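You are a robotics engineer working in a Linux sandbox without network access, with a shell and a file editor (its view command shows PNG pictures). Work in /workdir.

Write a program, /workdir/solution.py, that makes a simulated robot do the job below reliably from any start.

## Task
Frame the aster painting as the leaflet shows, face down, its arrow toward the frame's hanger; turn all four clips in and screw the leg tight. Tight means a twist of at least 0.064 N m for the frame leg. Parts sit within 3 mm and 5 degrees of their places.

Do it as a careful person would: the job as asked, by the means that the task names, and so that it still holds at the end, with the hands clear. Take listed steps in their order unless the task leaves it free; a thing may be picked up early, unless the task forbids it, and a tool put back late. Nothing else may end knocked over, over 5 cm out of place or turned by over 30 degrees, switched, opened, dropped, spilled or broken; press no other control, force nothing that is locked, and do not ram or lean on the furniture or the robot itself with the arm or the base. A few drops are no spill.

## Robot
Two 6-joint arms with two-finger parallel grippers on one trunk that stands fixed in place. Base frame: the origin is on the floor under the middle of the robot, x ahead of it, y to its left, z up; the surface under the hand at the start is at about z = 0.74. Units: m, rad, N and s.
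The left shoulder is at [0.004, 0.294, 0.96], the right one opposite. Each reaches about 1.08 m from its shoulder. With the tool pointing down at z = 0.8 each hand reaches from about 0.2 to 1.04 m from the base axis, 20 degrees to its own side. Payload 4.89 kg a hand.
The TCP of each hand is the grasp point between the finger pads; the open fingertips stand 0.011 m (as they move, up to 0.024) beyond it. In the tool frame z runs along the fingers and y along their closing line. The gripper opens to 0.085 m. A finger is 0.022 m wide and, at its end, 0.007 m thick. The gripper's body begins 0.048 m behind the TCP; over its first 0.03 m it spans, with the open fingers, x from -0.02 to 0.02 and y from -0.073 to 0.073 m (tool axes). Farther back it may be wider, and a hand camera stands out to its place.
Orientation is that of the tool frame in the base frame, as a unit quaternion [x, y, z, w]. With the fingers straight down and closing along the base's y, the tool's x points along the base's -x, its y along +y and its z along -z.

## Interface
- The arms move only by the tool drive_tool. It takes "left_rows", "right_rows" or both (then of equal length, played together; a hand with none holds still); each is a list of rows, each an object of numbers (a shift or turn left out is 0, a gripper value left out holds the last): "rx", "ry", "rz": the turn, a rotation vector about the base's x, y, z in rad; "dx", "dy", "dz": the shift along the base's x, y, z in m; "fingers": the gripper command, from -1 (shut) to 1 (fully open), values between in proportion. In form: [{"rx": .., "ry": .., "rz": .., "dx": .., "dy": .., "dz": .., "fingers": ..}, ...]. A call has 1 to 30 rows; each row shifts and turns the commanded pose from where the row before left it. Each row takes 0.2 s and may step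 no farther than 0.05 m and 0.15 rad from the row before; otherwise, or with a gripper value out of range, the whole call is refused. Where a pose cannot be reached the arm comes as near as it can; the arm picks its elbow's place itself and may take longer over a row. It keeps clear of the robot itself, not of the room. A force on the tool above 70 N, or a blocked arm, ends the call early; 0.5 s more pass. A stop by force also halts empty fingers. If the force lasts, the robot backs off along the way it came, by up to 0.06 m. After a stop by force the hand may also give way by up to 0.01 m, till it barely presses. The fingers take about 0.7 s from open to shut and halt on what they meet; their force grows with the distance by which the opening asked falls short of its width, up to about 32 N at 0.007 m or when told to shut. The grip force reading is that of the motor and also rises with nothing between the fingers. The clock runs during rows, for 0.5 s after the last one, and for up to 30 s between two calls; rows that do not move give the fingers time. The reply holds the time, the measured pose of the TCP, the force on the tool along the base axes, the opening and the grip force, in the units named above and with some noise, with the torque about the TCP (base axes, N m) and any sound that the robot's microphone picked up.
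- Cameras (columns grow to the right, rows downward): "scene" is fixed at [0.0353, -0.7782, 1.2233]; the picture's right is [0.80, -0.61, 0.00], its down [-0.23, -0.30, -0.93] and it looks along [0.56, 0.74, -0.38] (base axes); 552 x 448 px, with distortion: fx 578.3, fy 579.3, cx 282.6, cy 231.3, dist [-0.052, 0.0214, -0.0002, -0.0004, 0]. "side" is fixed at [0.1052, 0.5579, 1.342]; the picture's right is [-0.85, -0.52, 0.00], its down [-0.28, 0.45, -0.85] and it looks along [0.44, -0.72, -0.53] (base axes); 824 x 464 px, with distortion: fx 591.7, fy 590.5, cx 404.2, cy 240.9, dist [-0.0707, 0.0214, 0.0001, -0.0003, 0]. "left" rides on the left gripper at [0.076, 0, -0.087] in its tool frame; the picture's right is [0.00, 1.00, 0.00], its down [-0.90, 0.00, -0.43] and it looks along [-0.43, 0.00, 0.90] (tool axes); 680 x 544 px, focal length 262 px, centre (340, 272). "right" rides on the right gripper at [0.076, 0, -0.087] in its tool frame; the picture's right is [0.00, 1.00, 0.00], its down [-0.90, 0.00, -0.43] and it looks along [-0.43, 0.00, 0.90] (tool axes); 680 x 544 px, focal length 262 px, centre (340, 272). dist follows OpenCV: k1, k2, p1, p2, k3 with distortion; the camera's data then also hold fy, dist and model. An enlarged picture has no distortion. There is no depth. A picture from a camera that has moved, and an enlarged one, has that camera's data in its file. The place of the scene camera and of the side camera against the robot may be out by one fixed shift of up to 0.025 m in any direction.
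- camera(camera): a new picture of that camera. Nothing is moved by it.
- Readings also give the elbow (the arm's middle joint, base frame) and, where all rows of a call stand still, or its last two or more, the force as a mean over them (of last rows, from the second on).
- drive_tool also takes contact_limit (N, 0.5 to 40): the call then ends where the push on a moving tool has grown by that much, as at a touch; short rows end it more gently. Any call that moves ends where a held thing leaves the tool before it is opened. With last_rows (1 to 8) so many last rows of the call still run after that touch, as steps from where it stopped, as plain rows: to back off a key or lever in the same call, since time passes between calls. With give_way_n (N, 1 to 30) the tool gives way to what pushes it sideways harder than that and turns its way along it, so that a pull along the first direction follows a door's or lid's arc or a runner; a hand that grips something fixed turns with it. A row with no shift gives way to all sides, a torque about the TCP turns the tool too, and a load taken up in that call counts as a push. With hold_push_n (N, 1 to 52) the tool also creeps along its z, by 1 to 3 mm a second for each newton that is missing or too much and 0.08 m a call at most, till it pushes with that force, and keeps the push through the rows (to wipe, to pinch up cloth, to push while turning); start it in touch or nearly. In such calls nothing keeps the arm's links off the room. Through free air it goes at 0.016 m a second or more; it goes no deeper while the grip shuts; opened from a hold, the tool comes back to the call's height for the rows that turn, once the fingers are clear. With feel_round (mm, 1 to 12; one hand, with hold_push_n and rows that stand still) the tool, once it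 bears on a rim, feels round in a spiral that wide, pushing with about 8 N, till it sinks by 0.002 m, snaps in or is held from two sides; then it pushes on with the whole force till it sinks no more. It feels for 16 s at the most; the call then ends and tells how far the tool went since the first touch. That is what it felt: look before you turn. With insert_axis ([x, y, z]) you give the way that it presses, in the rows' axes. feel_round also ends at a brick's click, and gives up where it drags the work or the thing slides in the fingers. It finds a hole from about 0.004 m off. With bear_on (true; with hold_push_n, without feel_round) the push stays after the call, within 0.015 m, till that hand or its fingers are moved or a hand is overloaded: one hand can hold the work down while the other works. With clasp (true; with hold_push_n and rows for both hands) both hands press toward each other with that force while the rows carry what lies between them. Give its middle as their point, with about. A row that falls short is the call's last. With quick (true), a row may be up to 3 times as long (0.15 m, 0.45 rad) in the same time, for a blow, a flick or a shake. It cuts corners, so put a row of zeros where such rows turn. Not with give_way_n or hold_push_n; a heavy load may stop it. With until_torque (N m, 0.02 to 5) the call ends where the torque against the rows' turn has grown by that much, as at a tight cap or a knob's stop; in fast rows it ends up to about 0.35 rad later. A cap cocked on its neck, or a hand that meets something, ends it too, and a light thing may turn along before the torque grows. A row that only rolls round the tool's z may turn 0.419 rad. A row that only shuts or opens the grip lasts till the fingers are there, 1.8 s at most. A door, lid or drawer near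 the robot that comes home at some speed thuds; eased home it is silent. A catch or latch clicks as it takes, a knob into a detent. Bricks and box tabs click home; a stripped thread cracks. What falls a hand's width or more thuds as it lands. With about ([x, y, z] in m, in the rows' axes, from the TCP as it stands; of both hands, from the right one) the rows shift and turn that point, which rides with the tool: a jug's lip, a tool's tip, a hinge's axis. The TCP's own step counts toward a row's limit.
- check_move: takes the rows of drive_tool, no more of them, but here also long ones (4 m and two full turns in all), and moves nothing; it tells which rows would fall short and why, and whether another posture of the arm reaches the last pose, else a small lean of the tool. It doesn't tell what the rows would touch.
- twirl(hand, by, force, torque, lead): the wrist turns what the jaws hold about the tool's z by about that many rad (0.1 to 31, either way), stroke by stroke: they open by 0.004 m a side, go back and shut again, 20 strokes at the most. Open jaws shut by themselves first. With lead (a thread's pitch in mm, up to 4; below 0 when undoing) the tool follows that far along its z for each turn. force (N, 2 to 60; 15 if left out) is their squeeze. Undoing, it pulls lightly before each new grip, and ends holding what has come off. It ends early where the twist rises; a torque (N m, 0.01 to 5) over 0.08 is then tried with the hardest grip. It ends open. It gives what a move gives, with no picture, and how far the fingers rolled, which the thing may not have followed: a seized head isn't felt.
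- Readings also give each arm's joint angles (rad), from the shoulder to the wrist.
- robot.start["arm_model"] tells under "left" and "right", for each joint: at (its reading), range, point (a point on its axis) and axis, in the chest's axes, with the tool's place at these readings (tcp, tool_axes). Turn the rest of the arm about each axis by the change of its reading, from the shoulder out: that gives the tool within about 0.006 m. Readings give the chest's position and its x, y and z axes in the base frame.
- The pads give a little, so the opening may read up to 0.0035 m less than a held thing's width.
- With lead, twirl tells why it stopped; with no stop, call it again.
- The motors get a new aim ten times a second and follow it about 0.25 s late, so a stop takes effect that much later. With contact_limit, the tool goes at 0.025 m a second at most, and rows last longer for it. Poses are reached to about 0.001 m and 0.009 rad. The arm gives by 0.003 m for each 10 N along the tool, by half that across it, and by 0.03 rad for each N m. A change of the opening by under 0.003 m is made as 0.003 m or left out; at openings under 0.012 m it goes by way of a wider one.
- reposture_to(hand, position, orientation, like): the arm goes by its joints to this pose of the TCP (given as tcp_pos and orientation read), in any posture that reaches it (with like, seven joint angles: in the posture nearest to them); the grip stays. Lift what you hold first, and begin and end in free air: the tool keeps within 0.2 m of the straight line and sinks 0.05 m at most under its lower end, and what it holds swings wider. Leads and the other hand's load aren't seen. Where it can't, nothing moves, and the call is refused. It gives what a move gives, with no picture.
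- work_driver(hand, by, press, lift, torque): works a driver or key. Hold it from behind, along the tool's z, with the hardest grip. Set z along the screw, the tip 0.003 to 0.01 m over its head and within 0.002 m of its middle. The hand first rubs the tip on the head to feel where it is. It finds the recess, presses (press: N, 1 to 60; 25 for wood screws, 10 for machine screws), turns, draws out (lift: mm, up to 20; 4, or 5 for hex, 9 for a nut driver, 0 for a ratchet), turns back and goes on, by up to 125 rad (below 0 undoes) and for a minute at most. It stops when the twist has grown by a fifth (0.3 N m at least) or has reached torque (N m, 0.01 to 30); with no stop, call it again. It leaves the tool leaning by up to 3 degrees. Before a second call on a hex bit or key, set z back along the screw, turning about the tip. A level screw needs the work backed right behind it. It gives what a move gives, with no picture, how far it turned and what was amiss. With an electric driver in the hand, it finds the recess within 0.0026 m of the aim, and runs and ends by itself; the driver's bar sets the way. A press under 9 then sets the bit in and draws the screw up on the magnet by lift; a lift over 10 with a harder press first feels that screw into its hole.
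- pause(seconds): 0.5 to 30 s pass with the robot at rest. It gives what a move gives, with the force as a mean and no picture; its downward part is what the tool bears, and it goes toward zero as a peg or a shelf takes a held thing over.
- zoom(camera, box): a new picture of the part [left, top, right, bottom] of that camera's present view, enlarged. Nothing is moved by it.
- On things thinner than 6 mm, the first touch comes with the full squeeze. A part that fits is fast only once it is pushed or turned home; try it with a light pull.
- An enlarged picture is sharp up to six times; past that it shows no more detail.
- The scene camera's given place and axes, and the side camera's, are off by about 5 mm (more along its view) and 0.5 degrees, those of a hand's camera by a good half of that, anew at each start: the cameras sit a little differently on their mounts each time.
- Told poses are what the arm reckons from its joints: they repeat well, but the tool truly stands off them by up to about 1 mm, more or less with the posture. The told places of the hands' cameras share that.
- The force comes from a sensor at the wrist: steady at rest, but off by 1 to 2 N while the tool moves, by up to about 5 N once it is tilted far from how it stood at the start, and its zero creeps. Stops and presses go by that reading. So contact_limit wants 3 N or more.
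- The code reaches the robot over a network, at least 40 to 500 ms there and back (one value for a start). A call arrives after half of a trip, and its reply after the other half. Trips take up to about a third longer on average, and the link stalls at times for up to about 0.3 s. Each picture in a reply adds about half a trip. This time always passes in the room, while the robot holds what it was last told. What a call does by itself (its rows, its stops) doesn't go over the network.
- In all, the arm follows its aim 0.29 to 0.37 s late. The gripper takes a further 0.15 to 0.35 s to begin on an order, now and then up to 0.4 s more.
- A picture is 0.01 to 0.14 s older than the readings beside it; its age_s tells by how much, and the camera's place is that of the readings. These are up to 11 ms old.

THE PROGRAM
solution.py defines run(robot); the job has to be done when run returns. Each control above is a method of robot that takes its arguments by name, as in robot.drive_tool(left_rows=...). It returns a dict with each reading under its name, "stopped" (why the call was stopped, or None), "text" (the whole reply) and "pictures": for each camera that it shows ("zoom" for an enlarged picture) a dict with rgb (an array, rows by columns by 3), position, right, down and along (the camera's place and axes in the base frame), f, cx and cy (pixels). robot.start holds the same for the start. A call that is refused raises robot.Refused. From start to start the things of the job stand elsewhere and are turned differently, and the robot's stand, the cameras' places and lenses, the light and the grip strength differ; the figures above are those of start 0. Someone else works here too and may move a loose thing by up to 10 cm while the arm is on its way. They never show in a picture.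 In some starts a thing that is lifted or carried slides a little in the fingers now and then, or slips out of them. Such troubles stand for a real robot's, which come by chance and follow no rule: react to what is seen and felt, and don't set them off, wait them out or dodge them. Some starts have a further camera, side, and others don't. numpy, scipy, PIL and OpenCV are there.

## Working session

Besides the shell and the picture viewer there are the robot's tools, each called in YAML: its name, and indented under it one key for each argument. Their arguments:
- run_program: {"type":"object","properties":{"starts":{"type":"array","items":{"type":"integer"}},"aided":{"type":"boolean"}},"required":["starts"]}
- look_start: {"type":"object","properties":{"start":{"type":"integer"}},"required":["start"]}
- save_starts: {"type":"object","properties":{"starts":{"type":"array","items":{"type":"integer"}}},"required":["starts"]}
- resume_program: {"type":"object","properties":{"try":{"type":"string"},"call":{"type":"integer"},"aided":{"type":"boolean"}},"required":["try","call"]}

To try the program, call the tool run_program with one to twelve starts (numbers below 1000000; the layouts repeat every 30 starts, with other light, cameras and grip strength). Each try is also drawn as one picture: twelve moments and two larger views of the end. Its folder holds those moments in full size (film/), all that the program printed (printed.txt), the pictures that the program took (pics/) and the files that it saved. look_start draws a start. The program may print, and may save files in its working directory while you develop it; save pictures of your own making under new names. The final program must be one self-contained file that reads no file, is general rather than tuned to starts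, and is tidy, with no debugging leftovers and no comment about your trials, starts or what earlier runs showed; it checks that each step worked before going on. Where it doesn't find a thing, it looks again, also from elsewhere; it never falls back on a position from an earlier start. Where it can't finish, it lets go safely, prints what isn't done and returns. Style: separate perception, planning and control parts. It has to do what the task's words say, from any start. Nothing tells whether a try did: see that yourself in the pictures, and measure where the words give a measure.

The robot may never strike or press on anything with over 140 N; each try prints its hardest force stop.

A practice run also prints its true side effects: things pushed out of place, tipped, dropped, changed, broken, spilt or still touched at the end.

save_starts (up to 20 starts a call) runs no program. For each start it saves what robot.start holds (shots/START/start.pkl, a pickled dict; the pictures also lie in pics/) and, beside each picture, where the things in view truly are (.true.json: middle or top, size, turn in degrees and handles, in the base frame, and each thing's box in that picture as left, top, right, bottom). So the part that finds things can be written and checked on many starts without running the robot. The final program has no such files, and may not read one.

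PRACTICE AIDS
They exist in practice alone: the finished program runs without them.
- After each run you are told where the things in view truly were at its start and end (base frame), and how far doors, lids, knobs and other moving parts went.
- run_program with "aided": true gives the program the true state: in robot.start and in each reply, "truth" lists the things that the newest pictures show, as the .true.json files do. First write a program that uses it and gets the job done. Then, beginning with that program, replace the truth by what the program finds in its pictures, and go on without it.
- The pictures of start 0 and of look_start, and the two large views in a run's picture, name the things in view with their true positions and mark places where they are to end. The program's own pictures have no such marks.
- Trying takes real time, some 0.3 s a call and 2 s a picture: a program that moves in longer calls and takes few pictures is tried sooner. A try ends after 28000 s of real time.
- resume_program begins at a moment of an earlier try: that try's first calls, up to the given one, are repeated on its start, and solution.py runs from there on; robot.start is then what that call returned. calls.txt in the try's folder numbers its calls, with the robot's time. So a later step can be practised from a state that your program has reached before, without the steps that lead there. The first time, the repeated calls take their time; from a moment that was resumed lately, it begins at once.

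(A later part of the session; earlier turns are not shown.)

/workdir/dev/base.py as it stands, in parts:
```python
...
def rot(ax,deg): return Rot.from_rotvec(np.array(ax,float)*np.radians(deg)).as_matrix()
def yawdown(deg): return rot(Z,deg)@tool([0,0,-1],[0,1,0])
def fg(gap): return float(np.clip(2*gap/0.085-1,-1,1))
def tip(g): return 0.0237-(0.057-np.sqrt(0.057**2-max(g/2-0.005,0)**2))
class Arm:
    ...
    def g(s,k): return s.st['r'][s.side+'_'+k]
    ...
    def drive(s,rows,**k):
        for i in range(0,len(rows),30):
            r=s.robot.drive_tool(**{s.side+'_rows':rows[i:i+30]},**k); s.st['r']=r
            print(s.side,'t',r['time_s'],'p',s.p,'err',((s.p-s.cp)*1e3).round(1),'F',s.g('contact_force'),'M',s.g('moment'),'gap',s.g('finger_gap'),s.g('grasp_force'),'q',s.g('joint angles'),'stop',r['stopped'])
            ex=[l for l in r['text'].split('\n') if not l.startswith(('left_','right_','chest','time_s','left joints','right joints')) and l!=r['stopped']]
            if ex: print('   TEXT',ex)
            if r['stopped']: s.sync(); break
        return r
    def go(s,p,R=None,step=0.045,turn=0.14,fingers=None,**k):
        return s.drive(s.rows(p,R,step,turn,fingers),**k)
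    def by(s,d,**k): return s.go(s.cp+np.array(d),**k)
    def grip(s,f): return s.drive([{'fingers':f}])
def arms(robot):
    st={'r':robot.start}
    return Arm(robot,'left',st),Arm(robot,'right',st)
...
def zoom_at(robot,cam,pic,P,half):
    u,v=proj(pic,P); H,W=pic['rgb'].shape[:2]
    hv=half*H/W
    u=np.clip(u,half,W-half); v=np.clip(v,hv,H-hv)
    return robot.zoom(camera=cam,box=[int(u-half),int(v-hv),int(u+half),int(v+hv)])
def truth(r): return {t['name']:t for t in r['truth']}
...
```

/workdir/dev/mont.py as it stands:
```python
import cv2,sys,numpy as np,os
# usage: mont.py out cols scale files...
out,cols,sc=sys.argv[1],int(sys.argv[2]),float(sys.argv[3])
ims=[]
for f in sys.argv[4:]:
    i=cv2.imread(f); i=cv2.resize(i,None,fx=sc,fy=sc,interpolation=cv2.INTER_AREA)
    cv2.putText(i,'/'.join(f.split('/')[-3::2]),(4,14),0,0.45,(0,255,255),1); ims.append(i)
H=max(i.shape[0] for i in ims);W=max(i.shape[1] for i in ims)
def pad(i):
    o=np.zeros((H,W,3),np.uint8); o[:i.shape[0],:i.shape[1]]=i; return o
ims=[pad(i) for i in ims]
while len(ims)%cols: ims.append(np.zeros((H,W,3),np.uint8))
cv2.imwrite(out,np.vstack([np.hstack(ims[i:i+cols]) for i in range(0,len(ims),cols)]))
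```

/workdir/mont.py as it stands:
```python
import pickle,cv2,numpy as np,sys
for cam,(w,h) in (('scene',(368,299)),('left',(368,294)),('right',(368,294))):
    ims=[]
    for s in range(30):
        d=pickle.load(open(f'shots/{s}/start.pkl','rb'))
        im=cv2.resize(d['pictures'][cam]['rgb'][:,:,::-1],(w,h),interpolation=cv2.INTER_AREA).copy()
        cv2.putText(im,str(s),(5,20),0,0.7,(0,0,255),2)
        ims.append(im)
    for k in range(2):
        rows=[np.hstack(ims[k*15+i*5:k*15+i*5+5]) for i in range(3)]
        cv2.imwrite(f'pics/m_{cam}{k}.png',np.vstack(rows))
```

```bash
cd /workdir; grep -v -e leaflet -e drawing -e '^left_' -e '^chest' -e elbow runs/009_start1/printed.txt | sed -e 's/ q \[[^]]*\]//' | cut -c1-250 | head -34;  P=runs/009_start1/pics; python3 dev/mont.py pics/a.png 3 0.85 $(ls $P/*zoom.png | tail -7 | sed -n '1,5p;7p')
```

```text
right t 228.2 p [ 0.4777 -0.0303  0.8645] err [ 0.7 -0.3 -0.4] F [0.4, 0.2, 0.2] M [-0.08, 0.02, -0.01] gap 0.0149 42.1 stop None
right t 229.2 p [ 0.4777 -0.0301  0.8388] err [ 0.7 -0.1 -0.1] F [0.4, -0.1, -0.3] M [-0.01, 0.05, -0.01] gap 0.0149 42.7 stop None
   TRUTH frame backboard {'centre': [0.449, -0.03, 0.764], 'yaw': -90.0, 'tilt': 0, 'foot_top_z': [0.76, 0.769]}
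   TRUTH frame leg {'centre': [0.477, -0.03, 0.806], 'yaw': -90.0, 'tilt': 0, 'foot_top_z': [0.773, 0.84]}
right t 231.4 p [ 0.478  -0.0297  0.8347] err [1.  0.3 5.8] F [0.5, 0.3, 1.0] M [-0.05, 0.01, -0.02] gap 0.0149 43.0 stop stopped in row 5 (right hand): the force on the tool changed by as much as was asked; the commanded pose now lies on the row's l
   TRUTH frame backboard {'centre': [0.449, -0.029, 0.764], 'yaw': -90.0, 'tilt': 0, 'foot_top_z': [0.76, 0.769]}
   TRUTH frame leg {'centre': [0.477, -0.03, 0.802], 'yaw': -90.0, 'tilt': 0, 'foot_top_z': [0.769, 0.836]}
right t 243.2 p [ 0.4766 -0.0296  0.8319] err [-1.4  0.1 -2.8] F [0.7, -0.3, 0.9] M [-0.11, 0.0, -0.02] gap 0.0149 42.4 stop stopped in row 5 (right hand): it sank and bears again, or is held from two sides; the commanded pose is now the measured one
   TEXT ['the right tool went since the first touch: [-0.0012, 0.0003, -0.0025]']
   TRUTH frame backboard {'centre': [0.45, -0.029, 0.764], 'yaw': -91.0, 'tilt': 0, 'foot_top_z': [0.76, 0.769]}
   TRUTH frame leg {'centre': [0.476, -0.03, 0.8], 'yaw': -90.0, 'tilt': 0, 'foot_top_z': [0.766, 0.833]}
time_s: 272.6
right_tcp_pos: [0.4767, -0.0293, 0.8318]
right_orientation: [0.0, 1.0, 0.0, -0.009]
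right_contact_force: [0.3, 0.2, 0.3]
right_mean force: [0.19, 0.25, 0.31]
right_moment: [-0.03, 0.0, -0.01]
right_finger_gap: 0.0223
right_grasp_force: 0.1
right_joint angles: [0.513, 0.426, 0.0, 1.911, 2.323, 1.562, 0.511]
fingers rolled: 6.283
strokes: 4
   TRUTH frame backboard {'centre': [0.45, -0.029, 0.764], 'yaw': -91.0, 'tilt': 0, 'foot_top_z': [0.76, 0.769]}
   TRUTH frame leg {'centre': [0.476, -0.029, 0.799], 'yaw': -89.0, 'tilt': 0, 'foot_top_z': [0.765, 0.832]}
   TRUTH picture frame {'centre': [0.45, -0.029, 0.757], 'yaw': -91.0, 'tilt': 0, 'foot_top_z': [0.748, 0.765]}
time_s: 303.3
right_tcp_pos: [0.4774, -0.0302, 0.8321]
right_orientation: [-0.003, 1.0, 0.002, -0.013]
right_contact_force: [0.2, 0.0, 0.0]
right_mean force: [0.39, 0.1, 0.09]
right_moment: [0.01, 0.02, -0.01]
right_finger_gap: 0.0223
right_grasp_force: 0.0
right_joint angles: [0.508, 0.426, 0.0, 1.906, 2.313, 1.553, 0.501]
```

View /workdir/pics/a.png

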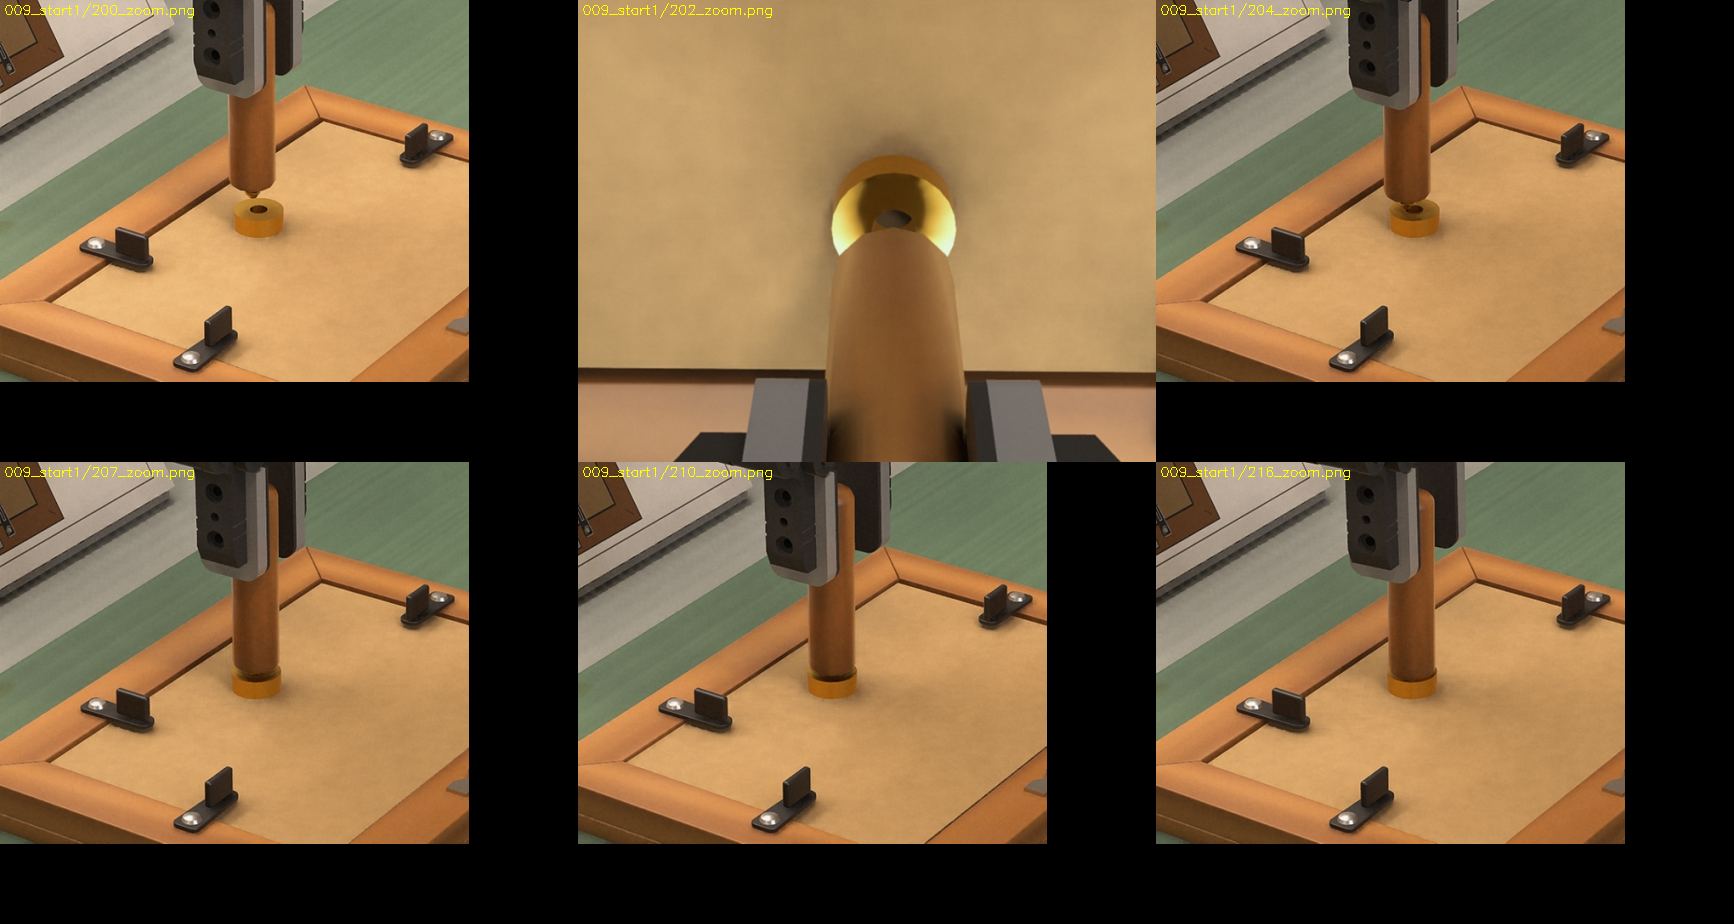

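```bash
cd /workdir/dev; tail -3 ../runs/009_start1/calls.txt
cat > e6.py <<'E'
def run(robot):
    r0=robot.pause(seconds=0.5)
    st={'r':r0}; L,R=Arm(robot,'left',st),Arm(robot,'right',st)
    r=robot.camera(camera='scene'); sc=r['pictures']['scene']
    T=truth(r)
    F=np.array(T['picture frame']['centre']); F[2]=0
    A=R
    def mz(n=6):
        v=[robot.pause(seconds=0.5) for _ in range(n)]
        m=np.array([x['right_moment'] for x in v]); return m[:,2].mean().round(3),m[:,2].std().round(3),v[-1]['right_mean force']
    def tr():
        T=truth(zoom_at(robot,'scene',sc,F+[0,0,0.8],90)); return [(T[n]['yaw'],T[n]['foot_top_z']) for n in('frame leg','frame backboard','picture frame')]
    print('open',mz(12),tr())
    A.grip(-1)
    print('shut',mz(),tr())
    for k in range(5):
        A.drive([{'rz':-np.radians(2)}])
        print(k,mz(),tr())
    A.drive([{}]*5,hold_push_n=15)
    print('pressed',mz(),tr())
    for k in range(12):
        r=A.drive([{'rz':-np.radians(2)}]*2,hold_push_n=15)
        print(k,mz(4),tr())
E
cat base.py e6.py > ../solution.py
```

```text
178 303.4 s zoom
179 340.6 s twirl
180 340.7 s zoom
```

resume_program:
  try: "009_start1"
  call: 180
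  aided: true

```text
start 1: the program ran to its end; ended at 482 s after 143 calls; force stops 0; side effects: frame leg is still touched; picture: runs/010_start1/film.png
truly, at the start (base frame, m): acrylic pane middle [0.345, -0.275, 0.799], turned -90.0 degrees; window mount middle [0.48, 0.205, 0.799], turned -90.0 degrees; aster painting middle [0.48, -0.275, 0.799], turned -90.0 degrees; frame backboard middle [0.341, 0.205, 0.799], turned -90.0 degrees; frame leg middle [0.31, -0.105, 0.788], turned -90.0 degrees; picture frame leaflet middle [0.709, 0.033, 0.873], turned -90.0 degrees; left turn clip middle [0.452, 0.048, 0.767], turned to 0.0 degrees (shut 0.0, open 90.0); far turn clip middle [0.508, -0.003, 0.767], turned to 0.0 degrees (shut 0.0, open 90.0); picture frame middle [0.45, -0.035, 0.757], turned -90.0 degrees; picture frame drawing board middle [0.42, -0.035, 0.75], turned -90.0 degrees; right turn clip middle [0.448, -0.118, 0.767], turned to 0.0 degrees (shut 0.0, open 90.0); near turn clip middle [0.392, -0.083, 0.767], turned to 0.0 degrees (shut 0.0, open 90.0)
truly, at the end (base frame, m): aster painting middle [0.449, -0.028, 0.759], turned -91.0 degrees; frame backboard middle [0.451, -0.028, 0.764], turned -91.0 degrees; frame leg middle [0.477, -0.028, 0.797], turned -91.0 degrees; far turn clip middle [0.498, 0.013, 0.767], turned to 89.6 degrees (shut 0.0, open 90.0); picture frame middle [0.45, -0.029, 0.757], turned -91.0 degrees; right turn clip middle [0.457, -0.101, 0.767], turned to 89.9 degrees (shut 0.0, open 90.0); left turn clip middle [0.443, 0.044, 0.767], turned to 89.6 degrees (shut 0.0, open 90.0); picture frame drawing board middle [0.42, -0.035, 0.75], turned -90.0 degrees; near turn clip middle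 [0.402, -0.066, 0.767], turned to 90.1 degrees (shut 0.0, open 90.0); picture frame leaflet middle [0.709, 0.033, 0.873], turned -90.0 degrees
truly, parts that move: left turn clip turns from 0 (shut) to 90 (open) degrees: 0 at the start, 0 to 89.6 on the way, 89.6 at the end; far turn clip turns from 0 (shut) to 90 (open) degrees: 0 at the start, 0 to 89.6 on the way, 89.6 at the end; right turn clip turns from 0 (shut) to 90 (open) degrees: 0 at the start, 0 to 89.9 on the way, 89.9 at the end; near turn clip turns from 0 (shut) to 90 (open) degrees: 0 at the start, 0 to 90.1 on the way, 90.1 at the end
 0.4 -2.3] F [-0.2, -1.6, 14.2] M [-0.16, 0.07, 0.11] gap 0.0149 43.2 q [0.506, 0.428, 0.0, 1.916, 2.335, 1.55, 0.948] stop None
4 (np.float64(0.08), np.float64(0.007), [-0.4, -0.61, 13.98]) [(-90.0, [0.763, 0.83]), (-91.0, [0.759, 0.769]), (-91.0, [0.748, 0.765])]
right t 442.8 p [ 0.4778 -0.0295  0.8299] err [ 0.7  0.2 -2.8] F [-0.3, -2.7, 14.1] M [-0.17, 0.07, 0.14] gap 0.0149 43.2 q [0.504, 0.428, 0.0, 1.918, 2.34, 1.546, 1.018] stop None
5 (np.float64(0.118), np.float64(0.008), [-0.14, -2.94, 14.09]) [(-90.0, [0.763, 0.83]), (-91.0, [0.759, 0.769]), (-91.0, [0.748, 0.765])]
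right t 448.6 p [ 0.4777 -0.0294  0.8295] err [ 0.6  0.3 -3.2] F [0.2, -3.0, 13.2] M [-0.21, 0.1, 0.14] gap 0.0149 43.1 q [0.504, 0.428, 0.0, 1.92, 2.344, 1.546, 1.086] stop None
6 (np.float64(0.118), np.float64(0.015), [0.13, -2.74, 12.84]) [(-90.0, [0.763, 0.83]), (-91.0, [0.759, 0.769]), (-91.0, [0.748, 0.765])]
right t 454.5 p [ 0.4777 -0.0292  0.8291] err [ 0.6  0.5 -3.6] F [0.1, -2.4, 13.9] M [-0.17, 0.1, 0.09] gap 0.0149 42.9 q [0.508, 0.428, 0.0, 1.922, 2.349, 1.552, 1.157] stop None
7 (np.float64(0.068), np.float64(0.008), [-0.78, -0.63, 14.16]) [(-90.0, [0.763, 0.83]), (-91.0, [0.759, 0.769]), (-91.0, [0.748, 0.765])]
right t 460.3 p [ 0.4777 -0.0292  0.8287] err [ 0.6  0.5 -4. ] F [0.6, -2.3, 13.8] M [-0.19, 0.13, 0.11] gap 0.0149 42.8 q [0.506, 0.428, 0.0, 1.923, 2.351, 1.548, 1.225] stop None
8 (np.float64(0.088), np.float64(0.004), [0.4, -2.13, 13.51]) [(-90.0, [0.763, 0.83]), (-91.0, [0.759, 0.769]), (-91.0, [0.748, 0.765])]
right t 466.1 p [ 0.4777 -0.0296  0.8282] err [ 0.6  0.1 -4.5] F [0.0, -0.7, 14.2] M [-0.1, 0.23, 0.14] gap 0.0149 42.6 q [0.503, 0.429, 0.0, 1.925, 2.353, 1.543, 1.297] stop None
9 (np.float64(0.102), np.float64(0.013), [-0.13, -0.69, 14.01]) [(-90.0, [0.763, 0.83]), (-91.0, [0.759, 0.769]), (-91.0, [0.748, 0.765])]
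right t 471.9 p [ 0.4776 -0.0295  0.8279] err [ 0.5  0.2 -4.8] F [0.7, -2.7, 14.2] M [-0.14, 0.11, 0.18] gap 0.0149 42.4 q [0.506, 0.429, 0.0, 1.925, 2.354, 1.548, 1.367] stop None
10 (np.float64(0.152), np.float64(0.015), [0.49, -2.13, 14.26]) [(-91.0, [0.763, 0.83]), (-91.0, [0.759, 0.769]), (-91.0, [0.748, 0.765])]
right t 477.8 p [ 0.4776 -0.0294  0.8276] err [ 0.5  0.3 -5.1] F [-0.6, -0.7, 13.9] M [-0.07, 0.15, 0.13] gap 0.0149 42.6 q [0.506, 0.429, 0.0, 1.927, 2.358, 1.548, 1.435] stop None
11 (np.float64(0.088), np.float64(0.008), [-0.6, -0.71, 13.87]) [(-91.0, [0.763, 0.83]), (-91.0, [0.759, 0.769]), (-91.0, [0.748, 0.765])]
```

```bash
cd /workdir; grep -v '^right t' runs/010_start1/printed.txt | sed 's/np.float64//g' | cut -c1-200
```

```text
open ((0.005), (0.005), [0.33, 0.11, 0.14]) [(-81.0, [0.764, 0.831]), (-90.0, [0.76, 0.769]), (-91.0, [0.748, 0.765])]
shut ((0.005), (0.01), [0.37, 0.15, 0.24]) [(-81.0, [0.764, 0.831]), (-90.0, [0.76, 0.769]), (-91.0, [0.748, 0.765])]
0 ((0.088), (0.016), [0.0, -0.16, 0.08]) [(-83.0, [0.764, 0.831]), (-91.0, [0.76, 0.769]), (-91.0, [0.748, 0.765])]
1 ((0.07), (0.016), [0.25, -0.34, 0.19]) [(-84.0, [0.764, 0.831]), (-91.0, [0.76, 0.769]), (-91.0, [0.748, 0.765])]
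2 ((0.062), (0.016), [0.08, -0.13, 0.31]) [(-86.0, [0.764, 0.831]), (-91.0, [0.76, 0.769]), (-91.0, [0.748, 0.765])]
3 ((0.078), (0.017), [0.15, -0.03, -0.13]) [(-88.0, [0.764, 0.831]), (-91.0, [0.76, 0.769]), (-91.0, [0.748, 0.765])]
4 ((0.057), (0.018), [0.48, 0.18, 0.43]) [(-89.0, [0.764, 0.831]), (-91.0, [0.76, 0.769]), (-91.0, [0.748, 0.765])]
pressed ((0.068), (0.007), [-0.78, -0.18, 14.52]) [(-88.0, [0.763, 0.83]), (-91.0, [0.759, 0.769]), (-91.0, [0.748, 0.765])]
0 ((0.078), (0.008), [-0.31, -0.61, 13.91]) [(-90.0, [0.763, 0.83]), (-91.0, [0.759, 0.769]), (-91.0, [0.748, 0.765])]
1 ((0.103), (0.011), [-0.16, -0.52, 13.81]) [(-91.0, [0.763, 0.83]), (-91.0, [0.759, 0.769]), (-91.0, [0.748, 0.765])]
2 ((0.1), (0.007), [0.74, -1.82, 14.22]) [(-91.0, [0.763, 0.83]), (-91.0, [0.759, 0.769]), (-91.0, [0.748, 0.765])]
3 ((0.08), (0.007), [-0.41, -0.51, 13.7]) [(-90.0, [0.763, 0.83]), (-91.0, [0.759, 0.769]), (-91.0, [0.748, 0.765])]
4 ((0.08), (0.007), [-0.4, -0.61, 13.98]) [(-90.0, [0.763, 0.83]), (-91.0, [0.759, 0.769]), (-91.0, [0.748, 0.765])]
5 ((0.118), (0.008), [-0.14, -2.94, 14.09]) [(-90.0, [0.763, 0.83]), (-91.0, [0.759, 0.769]), (-91.0, [0.748, 0.765])]
6 ((0.118), (0.015), [0.13, -2.74, 12.84]) [(-90.0, [0.763, 0.83]), (-91.0, [0.759, 0.769]), (-91.0, [0.748, 0.765])]
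7 ((0.068), (0.008), [-0.78, -0.63, 14.16]) [(-90.0, [0.763, 0.83]), (-91.0, [0.759, 0.769]), (-91.0, [0.748, 0.765])]
8 ((0.088), (0.004), [0.4, -2.13, 13.51]) [(-90.0, [0.763, 0.83]), (-91.0, [0.759, 0.769]), (-91.0, [0.748, 0.765])]
9 ((0.102), (0.013), [-0.13, -0.69, 14.01]) [(-90.0, [0.763, 0.83]), (-91.0, [0.759, 0.769]), (-91.0, [0.748, 0.765])]
10 ((0.152), (0.015), [0.49, -2.13, 14.26]) [(-91.0, [0.763, 0.83]), (-91.0, [0.759, 0.769]), (-91.0, [0.748, 0.765])]
11 ((0.088), (0.008), [-0.6, -0.71, 13.87]) [(-91.0, [0.763, 0.83]), (-91.0, [0.759, 0.769]), (-91.0, [0.748, 0.765])]
```

```bash
cd /workdir/dev; cat > e7.py <<'E'
import builtins
_p=builtins.print
def run(robot):
    global print
    L,R=arms(robot)
    sc=robot.start['pictures']['scene']
    T0={}
    def look():
        for c in ('scene',):
            T=truth(robot.camera(camera=c)); T0.update(T)
        return T0
    T0.update(truth(robot.start))
    def print(*a,**k):
        if 'TEXT' in str(a[0]) or (len(a)>3 and a[-2]=='stop' and a[-1]): _p(*a[:7],a[-1] if len(a)>3 else '')
    def inhand(A,name,tag):
        r=A.st['r']; T=truth(r)
        if name not in T: T=truth(robot.camera(camera=A.side))
        if name not in T: _p('  ',tag,'unseen'); return
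        t=T[name]; c=np.array(t['centre'])
        _p('  ',tag,r['time_s'],((c-A.p)@A.R*1e3).round(1),t['yaw'],t['tilt'],'h',round((t['foot_top_z'][1]-t['foot_top_z'][0])*1e3),'gap',A.g('finger_gap'),A.g('grasp_force'),'frame',T.get('picture frame',{}).get('centre'),T.get('picture frame',{}).get('yaw'))
    floor=0.754
    R.go([0.42,-0.25,1.0]); L.go([0.42,0.3,1.0])
    for c in ('left','right'): T0.update(truth(robot.camera(camera=c)))
    for name,A,t,sg in (('acrylic pane',R,0.002,1),('window mount',L,0.002,1),('aster painting',R,0.002,1),('frame backboard',L,0.003,-1)):
        _p('=====',name)
        T=look()
        F=np.array(T['picture frame']['centre']); F[2]=0
        c=np.array(T[name]['centre'])
        if sg<0: c[0]+=0.004
        d=0.012
        Rg=yawdown(-90 if A is R else 90)
        top=c+[0,0,0.051]
        A.go(top+[0,0,0.15],Rg,fingers=fg(0.025))
        A.go(top+[0,0,tip(0)-d+0.03]); inhand(A,name,'above')
        A.go(top+[0,0,tip(0)-d],step=0.015); A.grip(-1);inhand(A,name,'shut')
        A.by([0,0,0.02],step=0.01);inhand(A,name,'lift1')
        A.by([0,0,0.04]);inhand(A,name,'lift2')
        reach=0.102+tip(0)-d
        T=look();F=np.array(T['picture frame']['centre']); F[2]=0
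        Ry=rot(Z,15)@Rg
        A.go(F+[0,0,0.79+reach],Ry);inhand(A,name,'over')
        A.go(F+[0,0,floor+0.001+reach],step=0.01,contact_limit=3);inhand(A,name,'down')
        A.go(A.cp,Rg,turn=0.04)
        A.by([0,0.003,0],step=0.001)
        A.by([0,-0.001,0],step=0.001);inhand(A,name,'centred')
        F[1]+=0.002
        al=60
        Rl=rot(Y,-sg*(90-al))@Rg
        zt=Rl[:,2]
        up=np.array([sg*np.sin(np.radians(al)),0,np.cos(np.radians(al))])
        hinge=F+[sg*(0.052-t*np.sin(np.radians(al))-0.0005),0,floor]   # lower-face corner
        E=hinge+up*t/2
        rows=[];p0=A.cp+Rg[:,2]*reach
        for k in np.linspace(0,1,11)[1:]:
            Rk=rot(Y,-sg*(90-al)*k)@Rg
            rows+=A.rows(p0*(1-k)+k*(E+[0,0,0.0008])-Rk[:,2]*reach,Rk)
        A.drive(rows);inhand(A,name,'leaned')
        gap=0.02
        A.grip(fg(gap))
        def tcp_for(th,dd,push=0.0):
            th=np.radians(th)
            edge=F+[sg*(0.052-t*np.sin(th)-0.102*np.cos(th)+push),0,floor+0.102*np.sin(th)]
            return edge+up*gap/2-zt*(tip(gap)-dd)
        rows=[]
        thend=np.degrees(np.arcsin((0.767+0.007*np.cos(np.radians(al))+d*np.sin(np.radians(al))-floor)/0.102))
        for th in np.linspace(54,thend,12): rows+=A.rows(tcp_for(th,d))
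        A.drive(rows)
        A.go(tcp_for(thend,d,0.002),step=0.001)
        A.by([-sg*0.016,0,0],step=0.002)
        A.by([0,0,0.1])
        A.go(F+[0,0.25*(1 if A is L else -1),1.0],yawdown(0))
        T=look(); _p('   END',T[name]['centre'],T[name]['yaw'],T[name]['tilt'],T['picture frame']['centre'],T['picture frame']['yaw'])
        floor+=t
    A=R; name='frame leg'
    leg=np.array(look()[name]['centre'])
    A.go([leg[0],leg[1],0.92],fingers=fg(0.04));inhand(A,name,'above')
    A.go([leg[0],leg[1],0.822+tip(0.015)-0.025],step=0.02)
    A.grip(-1);inhand(A,name,'shut')
    A.by([0,0,0.05],step=0.01);inhand(A,name,'lift')
    A.go(F+[0.026,0,0.86]);inhand(A,name,'over')
    A.go([leg[0],leg[1],0.87]);inhand(A,name,'back')
    A.go([leg[0],leg[1],0.822+tip(0.015)-0.025],step=0.01,contact_limit=4);inhand(A,name,'down')
    A.grip(0); A.by([0,0,0.1])
E
cat base.py e7.py > ../solution.py
```

```text
(no output)
```

run_program:
  starts: [2,3,4,5,6,7,8,9,10,11,12,13]
  aided: true

```text
start 2: the program ran to its end; ended at 182 s after 98 calls; force stops 0; side effects: none; picture: runs/011_start2/film.png
truly, at the start (base frame, m): acrylic pane middle [0.295, -0.225, 0.799], turned -90.0 degrees; window mount middle [0.43, 0.255, 0.799], turned -90.0 degrees; aster painting middle [0.43, -0.225, 0.799], turned -90.0 degrees; frame backboard middle [0.291, 0.255, 0.799], turned -90.0 degrees; frame leg middle [0.26, -0.055, 0.788], turned -90.0 degrees; picture frame leaflet middle [0.663, 0.143, 0.873], turned -94.0 degrees; left turn clip middle [0.402, 0.098, 0.767], turned to 0.0 degrees (shut 0.0, open 90.0); right turn clip middle [0.398, -0.068, 0.767], turned to 0.0 degrees (shut 0.0, open 90.0); far turn clip middle [0.458, 0.047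, 0.767], turned to 0.0 degrees (shut 0.0, open 90.0); near turn clip middle [0.342, -0.033, 0.767], turned to 0.0 degrees (shut 0.0, open 90.0); picture frame middle [0.4, 0.015, 0.757], turned -90.0 degrees; picture frame drawing board middle [0.37, 0.015, 0.75], turned -90.0 degrees
truly, at the end (base frame, m): acrylic pane middle [0.399, 0.023, 0.755], turned -90.0 degrees; window mount middle [0.4, 0.022, 0.757], turned -90.0 degrees; aster painting middle [0.4, 0.023, 0.759], turned -90.0 degrees; frame backboard middle [0.398, 0.022, 0.764], turned -90.0 degrees; frame leg middle [0.26, -0.055, 0.788], turned -90.0 degrees; near turn clip middle [0.341, -0.026, 0.767], turned to 0.0 degrees (shut 0.0, open 90.0); right turn clip middle [0.396, -0.061, 0.767], turned to 0.0 degrees (shut 0.0, open 90.0); picture frame drawing board middle [0.37, 0.015, 0.75], turned -90.0 degrees; picture frame middle [0.399, 0.022, 0.757], turned -90.0 degrees; left turn clip middle [0.401, 0.105, 0.767], turned to 0.0 degrees (shut 0.0, open 90.0); far turn clip middle [0.457, 0.054, 0.767], turned to 0.0 degrees (shut 0.0, open 90.0); picture frame leaflet middle [0.663, 0.143, 0.873], turned -94.0 degrees
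truly, parts that move: left turn clip turns from 0 (shut) to 90 (open) degrees: 0 at the start, 0 to 0 on the way, 0 at the end; right turn clip turns from 0 (shut) to 90 (open) degrees: 0 at the start, 0 to 0 on the way, 0 at the end; far turn clip turns from 0 (shut) to 90 (open) degrees: 0 at the start, 0 to 0 on the way, 0 at the end; near turn clip turns from 0 (shut) to 90 (open) degrees: 0 at the start, 0 to 0 on the way, 0 at the end
 gap 0.002 20.3 frame [0.401, 0.019, 0.757] -90.0
   lift1 94.7 [-1.1  0.6 62.7] -90.0 90 h 102 gap 0.002 19.1 frame [0.401, 0.019, 0.757] -90.0
   lift2 95.9 [-1.1  0.7 62.8] -90.0 90 h 102 gap 0.002 20.6 frame [0.401, 0.019, 0.757] -90.0
   over 98.7 [-1.3  0.3 62.7] -75.0 90 h 103 gap 0.002 19.8 frame [0.401, 0.019, 0.757] -90.0
   down 101.0 [-1.3  0.2 62.6] -75.0 90 h 103 gap 0.002 20.3 frame [0.401, 0.019, 0.757] -90.0
   centred 106.3 [-1.3  0.  62.4] -90.0 90 h 103 gap 0.002 19.5 frame [0.401, 0.02, 0.757] -90.0
   leaned 109.4 [-1.5 -0.6 63. ] -90.0 60 h 89 gap 0.002 19.4 frame [0.401, 0.021, 0.757] -90.0
   END [0.401, 0.021, 0.759] -90.0 0 [0.401, 0.021, 0.757] -90.0
===== frame backboard
   above 129.7 [-0.   3.6 92.9] -90.0 92 h 102 gap 0.0248 0.1 frame [0.401, 0.021, 0.757] -90.0
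   shut 132.9 [-0.5  3.3 62.4] -90.0 91 h 102 gap 0.0029 20.7 frame [0.401, 0.021, 0.757] -90.0
   lift1 134.5 [-0.6  3.  62.6] -90.0 90 h 102 gap 0.0029 20.5 frame [0.401, 0.021, 0.757] -90.0
   lift2 135.7 [-0.3  3.1 62.5] -90.0 90 h 102 gap 0.0029 21.2 frame [0.401, 0.021, 0.757] -90.0
   over 138.3 [-0.3  2.7 62.1] -75.0 90 h 102 gap 0.0029 21.1 frame [0.401, 0.021, 0.757] -90.0
   down 140.4 [-0.2  3.  62.9] -75.0 90 h 102 gap 0.0029 21.4 frame [0.401, 0.021, 0.757] -90.0
   centred 145.8 [-0.6  3.5 62.7] -90.0 90 h 102 gap 0.0029 21.4 frame [0.401, 0.022, 0.757] -90.0
   leaned 148.8 [-0.2  2.6 63.1] -90.0 60 h 94 gap 0.0029 20.6 frame [0.401, 0.022, 0.757] -90.0
left t 157.1 p [0.4534 0.0223 0.7954] err [-7.1 -0.7 -0.4] stopped in row 5 (left hand): the held thing left the tool; the commanded pose is now the measured one
   END [0.398, 0.022, 0.764] -90.0 0 [0.399, 0.022, 0.757] -90.0
   above 165.3 [  0.1  -0.5 132. ] -90.0 0 h 67 gap 0.04 0.1 frame [0.399, 0.022, 0.757] -90.0
   shut 168.8 [-0.5 -0.3 32.1] -90.0 1 h 67 gap 0.0148 25.4 frame [0.399, 0.022, 0.757] -90.0
   lift 170.9 [-0.8 -0.1 32.6] -90.0 0 h 67 gap 0.0148 26.0 frame [0.399, 0.022, 0.757] -90.0
   over 172.9 [-0.5  0.2 32.1] -90.0 0 h 68 gap 0.0148 25.7 frame [0.399, 0.022, 0.757] -90.0
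   back 175.1 [-0.9  0.3 32.1] -90.0 0 h 67 gap 0.0148 26.1 frame [0.399, 0.022, 0.757] -90.0
right t 178.2 p [ 0.2598 -0.0533  0.8253] err [-0.2  1.7  4.7] stopped in row 5 (right hand): the force on the tool changed by as much as was asked; the commanded pose now lies on the row's line, as far along as the tool got
   down 178.2 [-0.1  0.4 32.3] -90.0 0 h 67 gap 0.0148 25.4 frame [0.399, 0.022, 0.757] -90.0

start 3: the program ran to its end; ended at 156 s after 98 calls; force stops 0; side effects: none; picture: runs/011_start3/film.png
truly, at the start (base frame, m): acrylic pane middle [0.295, -0.225, 0.799], turned -90.0 degrees; window mount middle [0.43, 0.255, 0.799], turned -90.0 degrees; aster painting middle [0.43, -0.225, 0.799], turned -90.0 degrees; frame backboard middle [0.291, 0.255, 0.799], turned -90.0 degrees; frame leg middle [0.26, -0.055, 0.788], turned -90.0 degrees; picture frame leaflet middle [0.657, 0.018, 0.873], turned -87.0 degrees; right turn clip middle [0.398, -0.068, 0.767], turned to 0.0 degrees (shut 0.0, open 90.0); left turn clip middle [0.402, 0.098, 0.767], turned to 0.0 degrees (shut 0.0, open 90.0); far turn clip middle [0.458, 0.047, 0.767], turned to 0.0 degrees (shut 0.0, open 90.0); near turn clip middle [0.342, -0.033, 0.767], turned to 0.0 degrees (shut 0.0, open 90.0); picture frame middle [0.4, 0.015, 0.757], turned -90.0 degrees; picture frame drawing board middle [0.37, 0.015, 0.75], turned -90.0 degrees
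truly, at the end (base frame, m): acrylic pane middle [0.4, 0.02, 0.755], turned -90.0 degrees; window mount middle [0.399, 0.019, 0.757], turned -90.0 degrees; aster painting middle [0.4, 0.016, 0.762], turned -89.0 degrees; frame backboard middle [0.399, 0.02, 0.767], turned -90.0 degrees; frame leg middle [0.26, -0.054, 0.788], turned -90.0 degrees; near turn clip middle [0.342, -0.03, 0.767], turned to 0.0 degrees (shut 0.0, open 90.0); right turn clip middle [0.397, -0.064, 0.767], turned to 0.0 degrees (shut 0.0, open 90.0); picture frame drawing board middle [0.37, 0.015, 0.75], turned -90.0 degrees; picture frame middle [0.399, 0.019, 0.757], turned -90.0 degrees; left turn clip middle [0.401, 0.102, 0.767], turned to 0.0 degrees (shut 0.0, open 90.0); far turn clip middle [0.457, 0.051, 0.767], turned to 0.0 degrees (shut 0.0, open 90.0); picture frame leaflet middle [0.657, 0.018, 0.873], turned -87.0 degrees
truly, parts that move: right turn clip turns from 0 (shut) to 90 (open) degrees: 0 at the start, 0 to 0 on the way, 0 at the end; left turn clip turns from 0 (shut) to 90 (open) degrees: 0 at the start, 0 to 0 on the way, 0 at the end; far turn clip turns from 0 (shut) to 90 (open) degrees: 0 at the start, 0 to 0 on the way, 0 at the end; near turn clip turns from 0 (shut) to 90 (open) degrees: 0 at the start, 0 to 0 on the way, 0 at the end
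01, 0.018, 0.757] -90.0
   over 82.6 [-0.9  0.1 67.3] -75.0 90 h 103 gap 0.002 25.3 frame [0.401, 0.018, 0.757] -90.0
right t 84.7 p [0.4011 0.0194 0.877 ] err [0.1 1.4 4.3] stopped in row 4 (right hand): the force on the tool changed by as much as was asked; the commanded pose now lies on the row's line, as far along as the tool got
   down 84.7 [-1.4 -0.4 68. ] -75.0 90 h 102 gap 0.002 25.8 frame [0.401, 0.018, 0.757] -90.0
   centred 89.3 [-1.6  0.2 67.7] -90.0 90 h 102 gap 0.002 25.7 frame [0.401, 0.018, 0.757] -90.0
   leaned 92.0 [ -2.1 -22.4  61.5] -90.0 87 h 102 gap 0.005 28.6 frame [0.401, 0.019, 0.757] -90.0
   END [0.405, 0.017, 0.765] -87.0 0 [0.401, 0.019, 0.757] -90.0
===== frame backboard
   above 110.1 [-0.3  3.5 92.5] -90.0 92 h 102 gap 0.0248 0.1 frame [0.401, 0.019, 0.757] -90.0
   shut 112.8 [-0.2  2.  62.8] -90.0 90 h 102 gap 0.0026 27.1 frame [0.401, 0.019, 0.757] -90.0
   lift1 114.1 [-0.2  2.9 63. ] -90.0 90 h 102 gap 0.0026 26.8 frame [0.401, 0.019, 0.757] -90.0
   lift2 115.0 [-0.3  2.5 62.9] -90.0 90 h 102 gap 0.0026 26.6 frame [0.401, 0.019, 0.757] -90.0
   over 117.2 [-0.1  3.5 62.9] -75.0 90 h 103 gap 0.0026 27.2 frame [0.401, 0.019, 0.757] -90.0
left t 119.2 p [0.4005 0.0186 0.8795] err [-0.5 -0.4  4.8] stopped in row 3 (left hand): the force on the tool changed by as much as was asked; the commanded pose now lies on the row's line, as far along as the tool got
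   down 119.2 [-0.1  3.6 62.5] -75.0 90 h 102 gap 0.0026 27.3 frame [0.401, 0.019, 0.757] -90.0
   centred 123.8 [-0.   2.8 62.4] -90.0 90 h 102 gap 0.0026 26.5 frame [0.401, 0.019, 0.757] -90.0
   leaned 126.5 [ 1.5  3.3 62.3] -89.0 60 h 99 gap 0.0033 26.6 frame [0.401, 0.019, 0.757] -90.0
left t 135.1 p [0.4552 0.0208 0.7956] err [-5.3 -0.2 -0.2] stopped in row 6 (left hand): the held thing left the tool; the commanded pose is now the measured one
   END [0.399, 0.02, 0.767] -90.0 2 [0.399, 0.019, 0.757] -90.0
   above 141.7 [ -0.5  -1.  132.2] -90.0 0 h 67 gap 0.0399 0.0 frame [0.399, 0.019, 0.757] -90.0
   shut 144.7 [-0.7  0.2 31.8] -90.0 0 h 67 gap 0.0149 32.0 frame [0.399, 0.019, 0.757] -90.0
   lift 146.6 [-0.7  0.4 32.3] -90.0 0 h 67 gap 0.0149 31.5 frame [0.399, 0.019, 0.757] -90.0
   over 148.3 [-0.2 -0.4 31.9] -90.0 0 h 67 gap 0.0149 32.3 frame [0.399, 0.019, 0.757] -90.0
   back 150.1 [-0.8 -0.  32.7] -90.0 0 h 67 gap 0.0149 31.5 frame [0.399, 0.019, 0.757] -90.0
   down 152.8 [-0.3  0.3 32. ] -90.0 0 h 67 gap 0.0149 31.9 frame [0.399, 0.019, 0.757] -90.0

start 4: the program ran to its end; ended at 162 s after 98 calls; force stops 0; side effects: none; picture: runs/011_start4/film.png
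truly, at the start (base frame, m): acrylic pane middle [0.295, -0.225, 0.799], turned -90.0 degrees; window mount middle [0.43, 0.255, 0.799], turned -90.0 degrees; aster painting middle [0.43, -0.225, 0.799], turned -90.0 degrees; frame backboard middle [0.291, 0.255, 0.799], turned -90.0 degrees; frame leg middle [0.26, -0.055, 0.788], turned -90.0 degrees; picture frame leaflet middle [0.676, -0.047, 0.873], turned -95.0 degrees; right turn clip middle [0.398, -0.068, 0.767], turned to 0.0 degrees (shut 0.0, open 90.0); near turn clip middle [0.342, -0.033, 0.767], turned to 0.0 degrees (shut 0.0, open 90.0); far turn clip middle [0.458, 0.047, 0.767], turned to 0.0 degrees (shut 0.0, open 90.0); picture frame middle [0.4, 0.015, 0.757], turned -90.0 degrees; left turn clip middle [0.402, 0.098, 0.767], turned to 0.0 degrees (shut 0.0, open 90.0); picture frame drawing board middle [0.37, 0.015, 0.75], turned -90.0 degrees
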